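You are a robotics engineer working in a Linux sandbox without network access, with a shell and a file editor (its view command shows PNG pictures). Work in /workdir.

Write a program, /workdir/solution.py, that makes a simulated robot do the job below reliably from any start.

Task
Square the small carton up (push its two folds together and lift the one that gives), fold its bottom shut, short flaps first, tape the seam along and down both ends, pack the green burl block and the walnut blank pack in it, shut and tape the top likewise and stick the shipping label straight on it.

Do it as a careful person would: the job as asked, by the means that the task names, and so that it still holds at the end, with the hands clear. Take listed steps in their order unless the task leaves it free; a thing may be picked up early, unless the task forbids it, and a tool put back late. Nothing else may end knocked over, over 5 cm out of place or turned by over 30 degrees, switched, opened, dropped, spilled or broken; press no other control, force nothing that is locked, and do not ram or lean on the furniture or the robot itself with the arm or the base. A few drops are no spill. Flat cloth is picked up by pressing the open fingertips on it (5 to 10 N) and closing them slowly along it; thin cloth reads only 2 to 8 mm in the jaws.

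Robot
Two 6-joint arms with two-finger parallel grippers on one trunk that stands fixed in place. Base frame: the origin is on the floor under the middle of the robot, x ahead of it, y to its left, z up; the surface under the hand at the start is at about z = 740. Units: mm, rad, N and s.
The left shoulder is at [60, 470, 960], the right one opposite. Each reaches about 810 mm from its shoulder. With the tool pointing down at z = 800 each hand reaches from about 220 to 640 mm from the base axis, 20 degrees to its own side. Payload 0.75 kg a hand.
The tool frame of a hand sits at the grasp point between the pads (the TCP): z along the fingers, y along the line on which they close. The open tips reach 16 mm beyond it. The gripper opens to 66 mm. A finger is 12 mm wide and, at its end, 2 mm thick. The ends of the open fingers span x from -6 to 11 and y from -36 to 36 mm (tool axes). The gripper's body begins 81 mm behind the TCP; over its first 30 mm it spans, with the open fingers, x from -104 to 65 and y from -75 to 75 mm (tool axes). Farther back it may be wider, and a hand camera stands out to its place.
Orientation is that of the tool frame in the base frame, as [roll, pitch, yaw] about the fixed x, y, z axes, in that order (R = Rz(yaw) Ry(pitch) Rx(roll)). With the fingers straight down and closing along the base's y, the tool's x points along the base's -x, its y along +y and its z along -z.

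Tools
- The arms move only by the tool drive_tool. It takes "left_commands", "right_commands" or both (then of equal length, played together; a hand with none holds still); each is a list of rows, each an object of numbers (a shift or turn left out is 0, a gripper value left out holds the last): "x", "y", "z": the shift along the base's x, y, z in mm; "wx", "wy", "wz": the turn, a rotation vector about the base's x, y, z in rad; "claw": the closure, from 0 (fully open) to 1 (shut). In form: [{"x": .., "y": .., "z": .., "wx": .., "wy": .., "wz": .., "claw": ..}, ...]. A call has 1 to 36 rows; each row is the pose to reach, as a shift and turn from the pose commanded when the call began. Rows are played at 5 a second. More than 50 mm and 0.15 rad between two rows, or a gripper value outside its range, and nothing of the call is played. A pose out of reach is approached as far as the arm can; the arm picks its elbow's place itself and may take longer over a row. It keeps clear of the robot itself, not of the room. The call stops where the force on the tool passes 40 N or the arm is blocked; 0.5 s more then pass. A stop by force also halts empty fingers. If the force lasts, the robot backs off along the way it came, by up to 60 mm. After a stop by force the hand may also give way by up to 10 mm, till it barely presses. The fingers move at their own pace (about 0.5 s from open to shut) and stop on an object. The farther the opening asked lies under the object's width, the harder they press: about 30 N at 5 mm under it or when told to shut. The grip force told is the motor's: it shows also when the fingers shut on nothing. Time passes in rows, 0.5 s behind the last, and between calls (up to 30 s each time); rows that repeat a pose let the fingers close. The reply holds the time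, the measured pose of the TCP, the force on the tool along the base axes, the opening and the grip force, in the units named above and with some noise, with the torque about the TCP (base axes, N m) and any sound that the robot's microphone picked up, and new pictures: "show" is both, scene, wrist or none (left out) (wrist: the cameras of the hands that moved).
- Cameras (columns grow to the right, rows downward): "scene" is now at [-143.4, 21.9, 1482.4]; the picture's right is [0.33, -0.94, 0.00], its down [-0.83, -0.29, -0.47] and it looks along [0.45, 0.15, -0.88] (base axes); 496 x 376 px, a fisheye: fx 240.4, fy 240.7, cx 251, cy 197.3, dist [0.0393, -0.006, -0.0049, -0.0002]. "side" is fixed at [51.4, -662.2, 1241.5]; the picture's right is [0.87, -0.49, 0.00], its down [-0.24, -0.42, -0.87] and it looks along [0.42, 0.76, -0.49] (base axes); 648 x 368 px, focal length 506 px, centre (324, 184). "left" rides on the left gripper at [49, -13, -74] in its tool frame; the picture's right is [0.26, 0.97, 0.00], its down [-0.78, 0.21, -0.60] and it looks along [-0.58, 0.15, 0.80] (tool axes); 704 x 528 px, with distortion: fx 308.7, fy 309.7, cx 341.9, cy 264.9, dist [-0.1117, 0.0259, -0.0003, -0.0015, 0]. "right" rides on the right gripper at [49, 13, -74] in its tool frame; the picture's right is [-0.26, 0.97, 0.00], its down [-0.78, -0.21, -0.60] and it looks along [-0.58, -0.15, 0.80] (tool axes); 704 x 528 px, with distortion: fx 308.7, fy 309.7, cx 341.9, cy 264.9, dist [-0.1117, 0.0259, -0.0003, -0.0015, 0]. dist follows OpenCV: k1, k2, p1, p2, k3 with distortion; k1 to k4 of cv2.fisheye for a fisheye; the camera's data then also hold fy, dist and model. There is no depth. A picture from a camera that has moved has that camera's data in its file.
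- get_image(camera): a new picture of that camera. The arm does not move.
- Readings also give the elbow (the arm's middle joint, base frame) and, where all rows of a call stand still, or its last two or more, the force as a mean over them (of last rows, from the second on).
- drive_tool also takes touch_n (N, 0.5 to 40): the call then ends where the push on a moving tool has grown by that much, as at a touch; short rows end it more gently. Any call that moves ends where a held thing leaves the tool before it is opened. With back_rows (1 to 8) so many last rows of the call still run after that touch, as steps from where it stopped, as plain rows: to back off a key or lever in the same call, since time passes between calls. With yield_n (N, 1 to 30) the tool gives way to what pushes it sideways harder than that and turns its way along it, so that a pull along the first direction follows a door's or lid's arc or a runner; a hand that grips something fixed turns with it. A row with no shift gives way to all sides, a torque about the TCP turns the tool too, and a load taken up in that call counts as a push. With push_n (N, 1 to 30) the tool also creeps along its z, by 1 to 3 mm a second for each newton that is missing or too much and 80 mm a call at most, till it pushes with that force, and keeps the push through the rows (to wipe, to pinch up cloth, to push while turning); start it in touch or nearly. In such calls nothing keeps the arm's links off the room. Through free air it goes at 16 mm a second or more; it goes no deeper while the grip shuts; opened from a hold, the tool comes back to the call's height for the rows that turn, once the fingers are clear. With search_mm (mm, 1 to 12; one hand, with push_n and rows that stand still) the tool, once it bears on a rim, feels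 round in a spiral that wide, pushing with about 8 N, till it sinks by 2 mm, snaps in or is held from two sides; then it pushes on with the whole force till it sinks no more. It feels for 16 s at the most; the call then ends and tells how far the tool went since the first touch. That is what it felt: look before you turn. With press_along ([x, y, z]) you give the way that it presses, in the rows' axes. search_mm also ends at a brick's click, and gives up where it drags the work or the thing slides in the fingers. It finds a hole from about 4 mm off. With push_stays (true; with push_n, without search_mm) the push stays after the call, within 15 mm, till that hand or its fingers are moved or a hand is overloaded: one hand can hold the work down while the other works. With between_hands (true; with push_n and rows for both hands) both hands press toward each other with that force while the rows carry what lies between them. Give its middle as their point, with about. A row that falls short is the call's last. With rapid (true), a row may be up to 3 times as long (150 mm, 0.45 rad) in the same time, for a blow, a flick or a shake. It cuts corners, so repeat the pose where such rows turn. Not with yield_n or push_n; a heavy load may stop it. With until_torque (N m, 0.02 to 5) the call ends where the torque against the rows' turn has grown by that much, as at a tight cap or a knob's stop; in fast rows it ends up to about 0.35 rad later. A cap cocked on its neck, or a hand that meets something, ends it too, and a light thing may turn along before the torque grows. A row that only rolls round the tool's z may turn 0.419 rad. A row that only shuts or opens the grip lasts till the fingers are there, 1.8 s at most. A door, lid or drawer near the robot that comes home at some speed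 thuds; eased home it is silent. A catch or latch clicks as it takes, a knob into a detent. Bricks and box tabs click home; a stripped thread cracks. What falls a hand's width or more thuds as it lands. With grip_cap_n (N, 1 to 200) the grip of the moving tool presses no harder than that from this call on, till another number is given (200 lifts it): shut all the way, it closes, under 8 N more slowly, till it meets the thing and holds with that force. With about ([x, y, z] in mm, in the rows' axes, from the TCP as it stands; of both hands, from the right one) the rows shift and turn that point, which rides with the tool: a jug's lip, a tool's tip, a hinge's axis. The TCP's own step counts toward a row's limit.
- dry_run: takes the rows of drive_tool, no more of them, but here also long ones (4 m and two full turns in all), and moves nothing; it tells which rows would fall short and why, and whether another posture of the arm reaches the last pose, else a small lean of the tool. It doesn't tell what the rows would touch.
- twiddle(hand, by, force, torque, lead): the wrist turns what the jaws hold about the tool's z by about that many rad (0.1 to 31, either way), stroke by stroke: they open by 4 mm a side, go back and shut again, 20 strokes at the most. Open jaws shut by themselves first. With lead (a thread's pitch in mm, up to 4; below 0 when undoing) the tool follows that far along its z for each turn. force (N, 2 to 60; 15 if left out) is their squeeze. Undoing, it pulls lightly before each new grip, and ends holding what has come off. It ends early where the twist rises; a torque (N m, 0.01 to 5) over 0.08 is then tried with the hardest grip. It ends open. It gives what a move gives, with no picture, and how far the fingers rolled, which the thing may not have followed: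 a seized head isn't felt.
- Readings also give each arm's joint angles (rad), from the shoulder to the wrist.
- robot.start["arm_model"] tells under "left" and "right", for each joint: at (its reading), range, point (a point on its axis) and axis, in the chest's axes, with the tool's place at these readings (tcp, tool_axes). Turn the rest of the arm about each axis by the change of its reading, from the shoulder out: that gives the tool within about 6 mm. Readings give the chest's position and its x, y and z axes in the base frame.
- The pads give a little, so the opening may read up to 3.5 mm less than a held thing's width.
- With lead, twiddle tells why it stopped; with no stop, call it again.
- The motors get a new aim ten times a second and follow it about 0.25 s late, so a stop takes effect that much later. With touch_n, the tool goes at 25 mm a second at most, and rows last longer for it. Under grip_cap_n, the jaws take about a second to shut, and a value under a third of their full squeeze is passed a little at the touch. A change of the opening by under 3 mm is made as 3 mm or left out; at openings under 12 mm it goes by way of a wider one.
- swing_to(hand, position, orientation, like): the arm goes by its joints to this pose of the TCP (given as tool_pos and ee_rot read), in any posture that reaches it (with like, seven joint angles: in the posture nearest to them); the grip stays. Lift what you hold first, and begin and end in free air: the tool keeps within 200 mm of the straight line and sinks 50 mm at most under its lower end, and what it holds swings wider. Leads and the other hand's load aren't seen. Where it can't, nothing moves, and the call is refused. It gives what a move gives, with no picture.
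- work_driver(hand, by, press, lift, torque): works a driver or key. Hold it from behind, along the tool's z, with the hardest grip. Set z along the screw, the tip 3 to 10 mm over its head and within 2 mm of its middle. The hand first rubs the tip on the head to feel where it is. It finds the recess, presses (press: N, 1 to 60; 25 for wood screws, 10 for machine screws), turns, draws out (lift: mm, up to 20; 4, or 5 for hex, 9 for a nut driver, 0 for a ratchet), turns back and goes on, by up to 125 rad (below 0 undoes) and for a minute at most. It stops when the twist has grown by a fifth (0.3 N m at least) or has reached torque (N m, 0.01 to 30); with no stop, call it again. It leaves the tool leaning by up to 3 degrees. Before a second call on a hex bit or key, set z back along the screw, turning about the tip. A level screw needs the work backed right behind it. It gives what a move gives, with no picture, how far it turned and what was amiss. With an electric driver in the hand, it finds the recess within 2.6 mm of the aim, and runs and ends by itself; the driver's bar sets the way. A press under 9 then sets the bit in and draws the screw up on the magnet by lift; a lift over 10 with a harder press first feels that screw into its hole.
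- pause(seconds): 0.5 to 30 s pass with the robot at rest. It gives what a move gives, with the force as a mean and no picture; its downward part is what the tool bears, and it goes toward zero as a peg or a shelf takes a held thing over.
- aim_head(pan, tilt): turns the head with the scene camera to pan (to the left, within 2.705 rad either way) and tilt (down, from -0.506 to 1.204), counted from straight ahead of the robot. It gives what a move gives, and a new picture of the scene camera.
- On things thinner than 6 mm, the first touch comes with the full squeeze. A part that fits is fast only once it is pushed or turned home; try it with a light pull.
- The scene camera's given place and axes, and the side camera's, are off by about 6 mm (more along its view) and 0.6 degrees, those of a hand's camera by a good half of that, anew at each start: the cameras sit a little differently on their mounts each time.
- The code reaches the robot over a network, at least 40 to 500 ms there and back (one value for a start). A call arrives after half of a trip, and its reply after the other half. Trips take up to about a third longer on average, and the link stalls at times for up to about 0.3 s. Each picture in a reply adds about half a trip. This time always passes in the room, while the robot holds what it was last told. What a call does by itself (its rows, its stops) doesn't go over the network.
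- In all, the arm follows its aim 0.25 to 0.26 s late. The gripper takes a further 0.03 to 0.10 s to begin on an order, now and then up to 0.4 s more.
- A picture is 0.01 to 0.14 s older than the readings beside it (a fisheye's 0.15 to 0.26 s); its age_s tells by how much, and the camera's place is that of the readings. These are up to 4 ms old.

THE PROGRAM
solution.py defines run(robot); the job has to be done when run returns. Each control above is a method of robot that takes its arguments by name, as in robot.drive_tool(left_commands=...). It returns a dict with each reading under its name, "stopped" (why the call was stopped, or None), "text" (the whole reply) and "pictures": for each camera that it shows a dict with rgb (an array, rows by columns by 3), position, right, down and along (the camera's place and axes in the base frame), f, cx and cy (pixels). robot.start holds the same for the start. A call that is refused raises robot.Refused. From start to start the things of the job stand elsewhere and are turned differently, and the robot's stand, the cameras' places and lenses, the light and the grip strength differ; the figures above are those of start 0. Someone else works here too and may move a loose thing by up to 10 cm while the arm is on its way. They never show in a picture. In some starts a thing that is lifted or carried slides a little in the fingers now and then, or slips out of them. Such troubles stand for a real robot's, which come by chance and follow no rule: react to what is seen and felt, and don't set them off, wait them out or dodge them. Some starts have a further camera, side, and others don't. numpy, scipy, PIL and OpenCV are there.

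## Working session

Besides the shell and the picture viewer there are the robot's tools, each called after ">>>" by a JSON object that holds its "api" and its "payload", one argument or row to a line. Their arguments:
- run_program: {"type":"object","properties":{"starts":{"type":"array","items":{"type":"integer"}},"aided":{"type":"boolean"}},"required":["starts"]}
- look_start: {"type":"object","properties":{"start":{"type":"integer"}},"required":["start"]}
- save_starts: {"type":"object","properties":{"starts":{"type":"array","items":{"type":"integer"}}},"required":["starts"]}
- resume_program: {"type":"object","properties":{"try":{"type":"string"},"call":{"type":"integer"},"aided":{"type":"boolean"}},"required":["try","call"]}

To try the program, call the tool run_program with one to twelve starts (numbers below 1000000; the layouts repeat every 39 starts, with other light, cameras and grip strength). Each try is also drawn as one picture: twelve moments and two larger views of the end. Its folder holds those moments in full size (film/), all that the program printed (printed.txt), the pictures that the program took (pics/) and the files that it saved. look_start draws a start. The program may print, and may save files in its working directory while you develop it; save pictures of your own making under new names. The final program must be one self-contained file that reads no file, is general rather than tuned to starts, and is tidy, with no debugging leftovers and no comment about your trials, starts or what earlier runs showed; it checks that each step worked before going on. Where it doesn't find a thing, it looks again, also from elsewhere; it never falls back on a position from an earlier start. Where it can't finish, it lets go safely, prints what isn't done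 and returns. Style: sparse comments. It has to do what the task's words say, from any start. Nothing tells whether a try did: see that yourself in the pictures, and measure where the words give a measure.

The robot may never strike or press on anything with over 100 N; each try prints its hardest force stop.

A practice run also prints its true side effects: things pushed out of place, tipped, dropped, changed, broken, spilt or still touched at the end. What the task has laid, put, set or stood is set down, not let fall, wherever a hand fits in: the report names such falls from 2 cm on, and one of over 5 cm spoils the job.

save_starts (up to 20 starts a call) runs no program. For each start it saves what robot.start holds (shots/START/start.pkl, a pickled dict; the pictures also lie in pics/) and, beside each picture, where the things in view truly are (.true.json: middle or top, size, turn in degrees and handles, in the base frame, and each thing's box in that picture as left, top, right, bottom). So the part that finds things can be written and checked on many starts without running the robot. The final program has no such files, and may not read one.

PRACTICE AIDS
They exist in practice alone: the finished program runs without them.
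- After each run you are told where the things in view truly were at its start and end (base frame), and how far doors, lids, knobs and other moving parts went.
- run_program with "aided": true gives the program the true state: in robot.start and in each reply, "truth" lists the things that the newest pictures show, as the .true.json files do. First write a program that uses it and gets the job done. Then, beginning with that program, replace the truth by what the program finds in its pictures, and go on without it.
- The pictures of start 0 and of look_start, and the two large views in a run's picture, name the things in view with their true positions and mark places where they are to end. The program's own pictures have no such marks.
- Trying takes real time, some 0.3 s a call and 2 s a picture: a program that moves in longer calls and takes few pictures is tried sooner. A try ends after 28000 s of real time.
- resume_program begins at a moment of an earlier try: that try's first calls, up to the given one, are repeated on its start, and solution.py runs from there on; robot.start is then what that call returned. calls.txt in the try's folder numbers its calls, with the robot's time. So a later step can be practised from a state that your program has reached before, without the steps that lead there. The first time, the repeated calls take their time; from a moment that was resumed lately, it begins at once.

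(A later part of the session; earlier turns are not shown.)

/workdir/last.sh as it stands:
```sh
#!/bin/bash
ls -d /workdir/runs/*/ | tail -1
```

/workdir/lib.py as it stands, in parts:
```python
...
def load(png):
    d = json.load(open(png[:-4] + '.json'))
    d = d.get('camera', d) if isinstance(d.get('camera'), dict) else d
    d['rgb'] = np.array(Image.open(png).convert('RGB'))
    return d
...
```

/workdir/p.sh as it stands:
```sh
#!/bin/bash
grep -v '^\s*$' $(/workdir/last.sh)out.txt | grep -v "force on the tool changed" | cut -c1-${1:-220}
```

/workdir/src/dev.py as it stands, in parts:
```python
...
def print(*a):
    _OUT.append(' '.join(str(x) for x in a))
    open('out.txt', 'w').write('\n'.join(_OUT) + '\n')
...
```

```bash
cd /workdir; ./p.sh
```

```text
== 4 shut and tape the bottom: call 103 t=234
[106 t247] flap | L e[0 1 -7] F[3 -2 -2] g50 | R e[0 0 -3] F[1 0 4] g3 
[110 t254] see flaps [395 -119 -27 91 0 1 -1 -2 1] 0.74 true flaps [396 -120 -26 92 0 -2 0 0 0]
[115 t282] short140 | L e[10 0 6] F[11 -8 11] g34 | R e[-4 8 7] F[-12 3 12] g33 flaps [396 -115 -26 92 -1 -4 145 -2 145]
[118 t291] see flaps [391 -117 -28 91 0 0 86 -4 87] 0.79 true flaps [391 -118 -28 92 0 -2 88 -2 88]
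[121 t298] long90 | L e[5 2 -2] F[1 -2 11] g28 | R e[2 1 -2] F[2 3 8] g28 flaps [398 -119 -31 92 -1 90 90 90 90]
[122 t298] see flaps [395 -123 -34 92 0 91 90 88 90] 0.64 true flaps [398 -119 -31 92 -1 90 90 90 90]
     slack -1.2 F [-1.4  3.  20.7]
[130 t314] see flaps [396 -119 -35 88 0 91 90 89 90] 0.70 true flaps [395 -119 -35 88 -1 90 90 90 90]
  [134] STOPPED stopped in row 6 (right hand): the held thing left the tool; the comma
  FAILED: the tape gun isn't in the hand
[141 t341] see flaps [405 -106 -40 88 0 52 95 52 89] 0.77 true flaps [406 -107 -40 88 -1 53 88 87 88]
  FAILED: the right hand can't reach [ 380. -105.  987.]
[145 t348] see flaps [406 -106 -40 88 0 51 95 52 88] 0.77 true flaps [406 -107 -40 88 -1 53 88 87 88]
  FAILED: the right hand can't reach [ 379. -106.  988.]
[149 t355] see flaps [406 -106 -40 88 0 51 96 52 89] 0.78 true flaps [406 -107 -40 88 -1 53 88 87 88]
  FAILED: the right hand can't reach [ 379. -106.  988.]
[153 t362] see flaps [406 -106 -40 88 0 51 96 52 89] 0.77 true flaps [406 -107 -40 88 -1 53 88 87 88]
  FAILED: the right hand can't reach [ 379. -106.  988.]
pot in spots), suits, 0.12))
    ~~~~~~~~~^^^^^^^^^^^^^^^^^^^^^^^^^^^^^^^^^^^^^^^^^^^^^^^^^^^^^^^^^^^
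  File "solution.py", line 1667, in seal
    slide(rig, take_flap(rig, [box.rim, spot], box.flaps[0]), spot)
               ~~~~~~~~~^^^^^^^^^^^^^^^^^^^^^^^^^^^^^^^^^^^^
  File "solution.py", line 1034, in take_flap
    rig.travel({R: posture("right", *path)}, {R: 60})
                   ~~~~~~~^^^^^^^^^^^^^^^^
  File "solution.py", line 181, in posture
    raise Failed(f"the {side} hand can't reach {poses[-1][:3, 3].round()}")
<run_path>.Failed: the right hand can't reach [ 379. -106.  988.]
```

```bash
cd /workdir; python3 - <<'E'
from plib import *
for e in pickle.load(open('runs/071_start32/log.pkl','rb')):
    r=e['reply']
    if 128<=e['n']<=137:
        g=[(t['centre'],t['yaw'],t['tilt'],t['handles']) for t in r.get('truth',[]) if 'gun' in t['name']]
        print(e['n'],e['name'][:5],r.get('right_tool_pos'),r.get('right_ee_rot'),r.get('right_contact_force'),r.get('right_finger_gap'),r.get('right_grasp_force'),g,(r.get('stopped') or '')[:200])
E
ls runs/071*/pics | grep png | tr '\n' ' '; grep -n "def take_gun" -B12 -A14 src_ctx6/e_moves.py | cut -c1-170
```

```text
128 drive [269.8, -419.6, 1090.9] [3.142, 0.005, -3.141] [-0.2, 0.4, -2.0] 29.5 0.0 [] 
129 get_i None None None None None [] 
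130 get_i None None None None None [] 
131 drive [466.4, -522.5, 849.9] [-3.138, -0.782, -2.164] [-3.4, -0.1, 0.5] 55.4 0.1 [([454.0, -567.0, 769.0], -125.0, 0, [[493.0, -480.0, 769.0]])] 
132 drive [467.0, -524.2, 771.6] [3.138, -0.784, -2.152] [-2.9, -0.2, 1.3] 55.4 0.0 [([454.0, -567.0, 769.0], -125.0, 0, [[493.0, -480.0, 769.0]])] 
133 drive [467.5, -524.7, 770.7] [-3.141, -0.782, -2.159] [-2.8, 0.4, 1.4] 22.0 27.2 [([456.0, -569.0, 769.0], -126.0, 0, [[496.0, -483.0, 769.0]])] 
134 drive [461.2, -533.4, 855.1] [-3.141, -0.302, -2.159] [-0.9, 0.4, -0.2] 0.0 21.9 [([454.0, -556.0, 769.0], -125.0, 0, [[494.0, -469.0, 769.0]])] stopped in row 6 (right hand): the held thing left the tool; the commanded pose is now the measured one
135 drive [446.6, -554.7, 926.8] [-3.137, 0.262, -2.154] [3.1, -1.1, 0.6] 0.0 21.2 [([454.0, -556.0, 769.0], -125.0, 0, [[494.0, -469.0, 769.0]])] 
136 drive [429.3, -579.0, 1102.9] [-3.131, 0.785, -2.147] [-0.7, 0.7, -1.3] 0.0 21.0 [] 
137 drive [428.2, -580.0, 1103.1] [-3.131, 0.78, -2.145] [0.9, 0.0, -0.4] 40.0 0.1 [] 
140_scene.png 150_scene.png 154_scene.png 162_scene.png 163_scene.png 175_scene.png 179_scene.png 183_scene.png 187_scene.png 310-    rig.go(R, way[-1])
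311-
312-
313-def raising(A, G):
314-    """The hand's way from the lying gun to the hanging one. The nose stays on the table while it would else sink in the jaws."""
315-    nose, way = apply(A, (150, -17, 0)), []
316-    for deg in np.linspace(0, 90, 10):
317-        W = pose(nose, rot(A[:3, 1], deg)) @ pose(-nose) @ A @ G
318-        way.append(shifted(W, ((A @ G)[:3, 3] - W[:3, 3]) * (0.7, 0.7, 0) + Z * max(deg - 55, 0) * 1.5))
319-    return way
320-
321-
322:def take_gun(rig, A):
323-    R, way = rig.right, raising(A, GUN_GRIP)
324-    rig.travel({R: posture("right", shifted(way[0], 80 * Z), *way)}, {R: 50})
325-    rig.go(R, way[0])
326-    rig.go(R, opening=0, hold=4, grip_cap_n=200)
327-    R.carry(3)
328-    rig.go(R, *way[1:7], speed=100)
329-    R.carry(5, *apply(inv(GUN_GRIP), [(20, 0, 29), ROLLER]), [(*apply(inv(GUN_GRIP), b[:3]), b[3]) for b in GUN_BALLS])
330-    rig.go(R, *way[7:], shifted(way[-1], 130 * Z))
331-
332-
333-def gun_at(B, G, x, z, lean, y=0.0):
334-    """The tool's pose with the gun's roller at x, y, z over the shut carton and its handle leaning toward the far end."""
335-    axes = rot(Y, lean) @ np.column_stack([-Z, X, -Y])
336-    return B @ pose(vec(x, y, z + CARD) - axes @ ROLLER, axes) @ G
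```

```bash
cd /workdir && wc -l src/*.py
```

```text
  229 src/a_core.py
  247 src/b_robot.py
   63 src/c_carton.py
  115 src/d1_fit.py
  170 src/d2_eyes.py
  121 src/dev.py
  578 src/e_moves.py
  357 src/f_job.py
 1880 total
```

```bash
cd /workdir && cat src/f_job.py
```

```text
LOOKS = ((-0.1, 0.8), (0.35, 0.75), (-0.55, 0.75))
SHUT = (90, 90, 90, 90)
STAND = pose(PLATFORM.mean(0) - 50 * Z), (PLATFORM[2] - PLATFORM[0]) / 2 + 50 * Z


def near(A, B, mm, deg):
    return np.linalg.norm(A[:2, 3] - B[:2, 3]) < mm and gap(A, B)[1] < math.radians(deg)


def flare(box):
    return max(-box.flaps[::2].min(), 0)


def footprint(T, half):
    return apply(T, outline(CORNERS[[1, 3, 7, 5]] * half, [8] * 4)[:, 0])


def block_box(name, A):
    half = BLOCKS[name][0] / 2
    return shifted(A, half[2] * Z), half


class Job:
    def __init__(self, robot):
        self.rig = Rig(robot)
        self.eyes = Eyes(self.rig)
        self.blocks, self.packed, self.held = {}, [], None
        self.box, self.gun_grip, self.tries = None, None, 0

    def steps(self):
        return [("look the table over", self.survey), ("make room", self.make_room), ("square the carton up", self.square_up),
                ("stand it on end", self.stand_up), ("shut and tape the bottom", self.seal_bottom), ("turn it over", self.turn_over),
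                ("pack the blocks", self.pack), ("shut and tape the top", self.seal_top), ("stick the label on", self.stick_label),
                ("put the tape gun back", self.tidy_up)]

    def attempt(self, step):
        for self.tries in range(5):
            try:
                return step()
            except Failed as why:
                note('  FAILED: %s' % why)
                trouble = why
                self.back_off()
        raise trouble

    def back_off(self):
        rig = self.rig
        for arm in (rig.right, rig.left):
            with suppress(Failed):
                rig.go(arm, arm.read, opening=None if arm.weight else max(arm.opening, 40), hold=2)
                rig.go(arm, *arm.away(20 * Z - 25 * arm.goal[:3, 2], 80 * Z - 55 * arm.goal[:3, 2]), speed=80)
        with suppress(Failed):
            self.lay_gun_down()
        with suppress(Failed):
            rest(rig)

    def turn_head(self, pan, tilt):
        return self.rig.call("aim_head", pan=pan, tilt=tilt)["pictures"]["scene"]

    def find(self, what, finder):
        """Look for a thing; if need be, with the free arms drawn back and from other sides."""
        rig = self.rig
        found = finder(self.eyes.view(rig.picture("scene")))
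        if found is None:
            note('  %s not seen at once' % what)
            free = [a for a in (rig.left, rig.right) if not (a.weight or a.effort.any() or a.opening < 12)]
            if free:
                rest(rig, *free)
            for look in LOOKS[::-1]:
                if found is None or look == LOOKS[0]:
                    view = self.eyes.view(self.turn_head(*look))
                    found = finder(view) if found is None else found
        if found is None:
            raise Failed(f"{what} can't be seen")
        return found

    def see(self, *guesses, **spread):
        """Find the carton near one of the states that it may be in."""
        def finder(view):
            fits = [find_carton(view, box, **spread) for box in guesses]
            if max(found for _, found in fits) < 0.6:
                shifts = [np.pad(d, (0, 7)) for d in grid((-60, 0, 60), (-60, 0, 60))]
                fits += [find_carton(view, Carton(box.stance, box.state + d), **{**spread, "spread": (25, 25, 12)}) for box in guesses for d in shifts]
            box, found = max(fits, key=lambda fit: fit[1])
            csnap(self.rig, box, found)
            return box if found > 0.5 else None

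        return self.keep(self.find("the carton", finder))

    def keep(self, box):
        self.box, self.rig.obstacles["carton"] = box, box.bounds()
        return box

    def see_flat(self):
        box = Carton.at("lying", self.find("the flat carton", find_flat), angle=2)
        csnap(self.rig, box, 1)
        return self.keep(box)

    def see_blocks(self):
        """A block that is out of sight has the other one lying on it."""
        names = [name for name in BLOCKS if name not in self.packed and name != self.held]

        def finder(view):
            found = {name: find_block(view, name, TABLE) for name in names}
            seen = [A for A in found.values() if A is not None]
            if len(seen) == len(names) and (len(seen) < 2 or gap(*seen)[0] > 42):
                return found
            if len(names) == 2 and self.piled:
                upper, lower = sorted(names, key=lambda name: name != self.piled)
                A = find_block(view, upper, TABLE + BLOCKS[lower][0][2])
                return None if A is None else {upper: A, lower: placed(*A[:2, 3], TABLE, heading(A))}

        self.blocks = self.find("a block", finder)
        bsnap(self.rig, self.blocks)

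    def things(self, *but):
        return [STAND, *self.feeder] + [block_box(name, A) for name, A in self.blocks.items() if name not in but]

    def left_limit(self, name):
        """How far to the left the table is free of this block; in line with the carton the left hand needs more room."""
        p = footprint(*block_box(name, self.blocks[name]))
        return (p[:, 1] + np.interp(np.abs(p[:, 0] - self.x), (50, 90), (0, 40))).min()

    def survey(self):
        rest(self.rig)
        for pan in (0.0, 0.3, -0.3):
            if self.eyes.calibrate(self.turn_head(pan, 1.15)):
                break
        self.x = max(350, find_table_edge(self.eyes.view(self.turn_head(*LOOKS[0]))) + 96)
        self.label = self.find("the label", find_label)
        self.feeder = [(self.label @ pose((26, 0, -38)), vec(59, 60, 38)), (self.label, vec(*LABEL / 2, 1))]
        self.gun = self.gun_home = self.find("the tape gun", find_gun)
        self.piled = None
        self.see_blocks()
        self.see_flat()

    def make_room(self):
        self.clear_blocks()
        self.flat_spot = placed(self.x, np.clip(min(self.box.base[1, 3], min(map(self.left_limit, self.blocks)) - 320), -235, -100), TABLE, 0)
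        view = self.eyes.view(self.rig.picture("scene"))
        self.parking = parking(view, self.gun, self.flat_spot)
        note('  spot %s parking %s %.0f' % (self.flat_spot[:2, 3], self.parking[:2, 3], heading(self.parking)))
        self.move_gun(self.parking)

    def move_gun(self, goal):
        turn_gun(self.rig, self.find("the tape gun", find_gun), goal)
        rest(self.rig, self.rig.right)
        self.gun = self.find("the tape gun", find_gun)
        if not near(self.gun, goal, 30, 15):
            raise Failed("the tape gun isn't where it was to go")

    def clear_blocks(self):
        """Lay a block that is in the way of the work on the other one."""
        if self.held is None:
            self.see_blocks()
            name = min(self.blocks, key=self.left_limit)
            if self.piled or self.left_limit(name) > 80:
                return
            self.fetch(name)
        name, L = self.held, self.rig.left
        self.see_blocks()
        (lower, A), = self.blocks.items()
        down = at_block(shifted(A, BLOCKS[lower][0][2] * Z), BLOCKS[name][0][2], self.feeder)[1]
        self.put([shifted(down, d * Z) for d in (70, 15, -2)])
        self.piled = name
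        rest(self.rig, L)
        self.see_blocks()

    def fetch(self, name):
        rig, height = self.rig, BLOCKS[name][0][2]
        for _ in range(4):
            try:
                take_block(rig, at_block(self.blocks[name], height, self.things(name)), height)
                self.held, self.piled = name, None
                return
            except Failed as why:
                note('  %s' % why)
                trouble = why
                rig.go(rig.left, *rig.left.away(60 * Z), opening=66)
                rest(rig, rig.left)
                self.see_blocks()
        raise trouble

    def put(self, path):
        try:
            put_block(self.rig, path)
        finally:
            self.held = self.held if self.rig.left.weight else None

    def square_up(self):
        rig, box = self.rig, self.box
        if self.tries:
            box = self.see(*(Carton.at("lying", box.base, angle=a) for a in (4, 20, 40, 62, 85)), walls=9, flaps=2)
        if box.angle < 9:
            self.clear_blocks()
            for _ in range(3):
                box = self.see_flat()
                if near(box.base, self.flat_spot, 18, 6):
                    break
                drag(rig, box.base, self.flat_spot, self.things())
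            else:
                raise Failed("the flat carton won't slide")
            crack_open(rig, box.base, 30 + 2 * self.tries)
            box = self.see(*(Carton.at("lying", box.base, angle=a) for a in (4, 18)), walls=7, flaps=2)
            if box.angle < 9:
                raise Failed("the folds didn't open")
        if box.angle < 85:
            C = raise_walls(rig, box.base, box.angle) if box.angle < 60 else pin_down(rig, box.base, box.angle)
            overbend(rig, C, 5 + 5 * self.tries)
            rest(rig)
            box = self.see(Carton.at("lying", C, angle=86), walls=8, flaps=3)
        if box.angle < 85:
            raise Failed("the walls sprang back")

    def tip_over(self, plans, stance, yaw):
        """Tumble the carton by the most comfortable of these plans, and see that it stands as it should."""
        plan = best(plans, lambda plan: comfort(tumble_paths(*plan)[0], self.things()), 0.12)
        before, after = self.box, Carton.at(stance, plan[1] @ placed(0, 0, 0, yaw))
        self.guesses = [after, before]
        tumble(self.rig, *plan)
        if self.see(after, before, walls=12).stance != stance:
            raise Failed("the carton slipped")

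    def stand_up(self):
        if self.tries and self.see(*self.guesses).stance == "on flaps":
            return
        box = self.box
        start = placed(*box.frame[:3, 3] + 8 * Z, box.yaw)
        ends = (placed(max(378, self.x), y, TABLE + FLAP + DEEP / 2, 0) for y in (-120, -140, -160))
        self.tip_over(((start, end, LONG + 2 * CARD, TABLE + 172, (0, 90), (80, 80), 10) for end in ends), "on flaps", -90)

    def turn_over(self):
        if self.tries and self.see(*self.guesses).stance == "on bottom":
            return
        self.tip_over(self.flips(self.box.rim), "on bottom", 0)

    def flips(self, B):
        ends = (placed(x, y, TABLE + CARD + DEEP / 2 + 12, 0) for y in (-180, -195) for x in (max(375, self.x), 395))
        return ((shifted(B, -(DEEP / 2 + 12) * Z), end, SHORT + 2 * CARD, TABLE + 185, (180, 0), (108, 76)) for end in ends)

    def rim_at(self, x, y, yaw):
        return placed(x, y, self.box.rim[2, 3], yaw)

    def top_spot(self):
        return self.rim_at(max(365, self.x), -85, -37)

    def seal_bottom(self):
        def suits(B):
            flip = comfort(tumble_paths(*next(self.flips(B)))[0], self.things())
            return flip if flip < 0 else min(flip, comfort(short_paths(B)), comfort(long_paths(B, 0)), comfort({"left": straddling(B), "right": taping(B)}))

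        spots = [(x, y, yaw) for y in (-115, -135, -155) for yaw in (-25, -18, -11) for x in (375, 360, 345) if x > self.x - 40]
        self.seal(best((self.rim_at(*spot) for spot in spots), suits, 0.12))

    def seal_top(self):
        self.seal(self.top_spot())

    def seal(self, spot):
        rig, box = self.rig, self.box
        if self.tries:
            box = self.see(*(Carton.at(box.stance, box.base, (a, b, a, b)) for a, b in ((-25, 0), (0, 85), (45, 85))), flaps=18)
        if not near(box.rim, spot, 22, 7):
            slide(rig, take_flap(rig, [box.rim, spot], box.flaps[0]), spot)
            release_flap(rig)
            box = self.see(Carton.at(box.stance, spot, box.flaps))
        fold_short_flaps(rig, box.rim, 12 + 4 * self.tries)
        approach(rig, long_paths(box.rim, flare(box)), 30)
        box = self.see(Carton.at(box.stance, box.base, (box.flaps[0], 88, box.flaps[2], 88)), spread=(8, 8, 4))
        if box.flaps[1::2].min() < 76:
            raise Failed("the short flaps sprang back")
        fold_long_flaps(rig, box.rim, flare(box))
        box = self.see(Carton.at(box.stance, box.base, SHUT), spread=(8, 8, 4), flaps=2)
        straddle(rig, box.rim)
        rest(rig, rig.right)
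        self.gun = self.find("the tape gun", find_gun)
        box = self.see(box, spread=(6, 6, 3), flaps=2)
        take_gun(rig, self.gun)
        self.gun_grip = GUN_GRIP
        path = taping(box.rim)
        rig.travel({rig.right: posture("right", *path)})
        gsnap(rig, 'hover')
        rips = tape_seam(rig, box.rim, self.gun_grip)
        note('  rips %s' % rips)
        self.lay_gun_down()
        rest(rig)
        self.see(box, flaps=2)

    def lay_gun_down(self):
        if self.rig.right.weight:
            put_gun(self.rig, self.parking, self.gun_grip)

    def pack(self):
        rig, box = self.rig, self.box
        if self.tries:
            box = self.see(box, flaps=20)
        if box.flaps[::2].max() > -25:
            spread_flaps(rig, box.rim)
            box = self.see(Carton.at(box.stance, box.base, (-50, 0, -50, 0)))
        rest(rig, rig.left)
        aside = self.rim_at(box.base[0, 3], -180, 0)

        def suits(B):
            walls = footprint(B, vec(LONG / 2 + CARD, SHORT / 2 + CARD, LABEL_Z - B[2, 3]))
            return min(comfort({"left": packing(B, TABLE, 34)}), *(outside(walls, *part).min() / 50 for part in self.feeder))

        spot = best((self.rim_at(x, y, yaw) for x in (min(self.x, 365), 345, 325) for y in (-70, -50, -90) for yaw in (3, 15, -9)), suits)
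        G = take_flap(rig, [box.rim, aside, spot, self.top_spot()], box.flaps[0])
        while len(self.packed) < len(BLOCKS):
            if self.held is None:
                slide(rig, G, aside)
                self.keep(Carton.at(box.stance, aside, box.flaps))
                self.see_blocks()
                self.fetch(self.piled or next(iter(self.blocks)))
            name, floor = self.held, TABLE + CARD + sum(BLOCKS[name][0][2] for name in self.packed)
            height = BLOCKS[name][0][2]
            rig.travel({rig.left: posture("left", *packing(spot, floor, height))})
            hsnap(rig, 'held')
            slide(rig, G, spot)
            box = self.see(Carton.at(box.stance, spot, box.flaps), spread=(8, 8, 4))
            self.put(packing(box.rim, floor, height))
            hsnap(rig, 'packed')
            self.packed.append(name)
            self.blocks.pop(name, None)
            rest(rig, rig.left)
        slide(rig, G, self.top_spot())
        release_flap(rig)
        self.see(Carton.at(box.stance, self.top_spot(), box.flaps))

    def stick_label(self):
        rig = self.rig
        self.label = self.find("the label", find_label)
        box = self.see(self.box, flaps=2)
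        P = box.rim @ pose((0, -33, CARD))
        take, lay = label_paths(self.label, P, [*self.feeder, box.bounds()])
        take_label(rig, take)
        lay_label(rig, lay, P)
        smooth_label(rig, P)
        rest(rig)
        self.see(box, flaps=2)

    def tidy_up(self):
        self.move_gun(self.gun_home)
        rest(self.rig)


def run(robot):
    job = Job(robot)
    steps = job.steps()
    for k, (name, step) in enumerate(steps):
        try:
            job.attempt(step)
        except Failed as why:
            print(f"Stopped because {why}. Not done: {', '.join(name for name, _ in steps[k:])}.")
            return
    print("The carton is packed, taped and labelled.")
```

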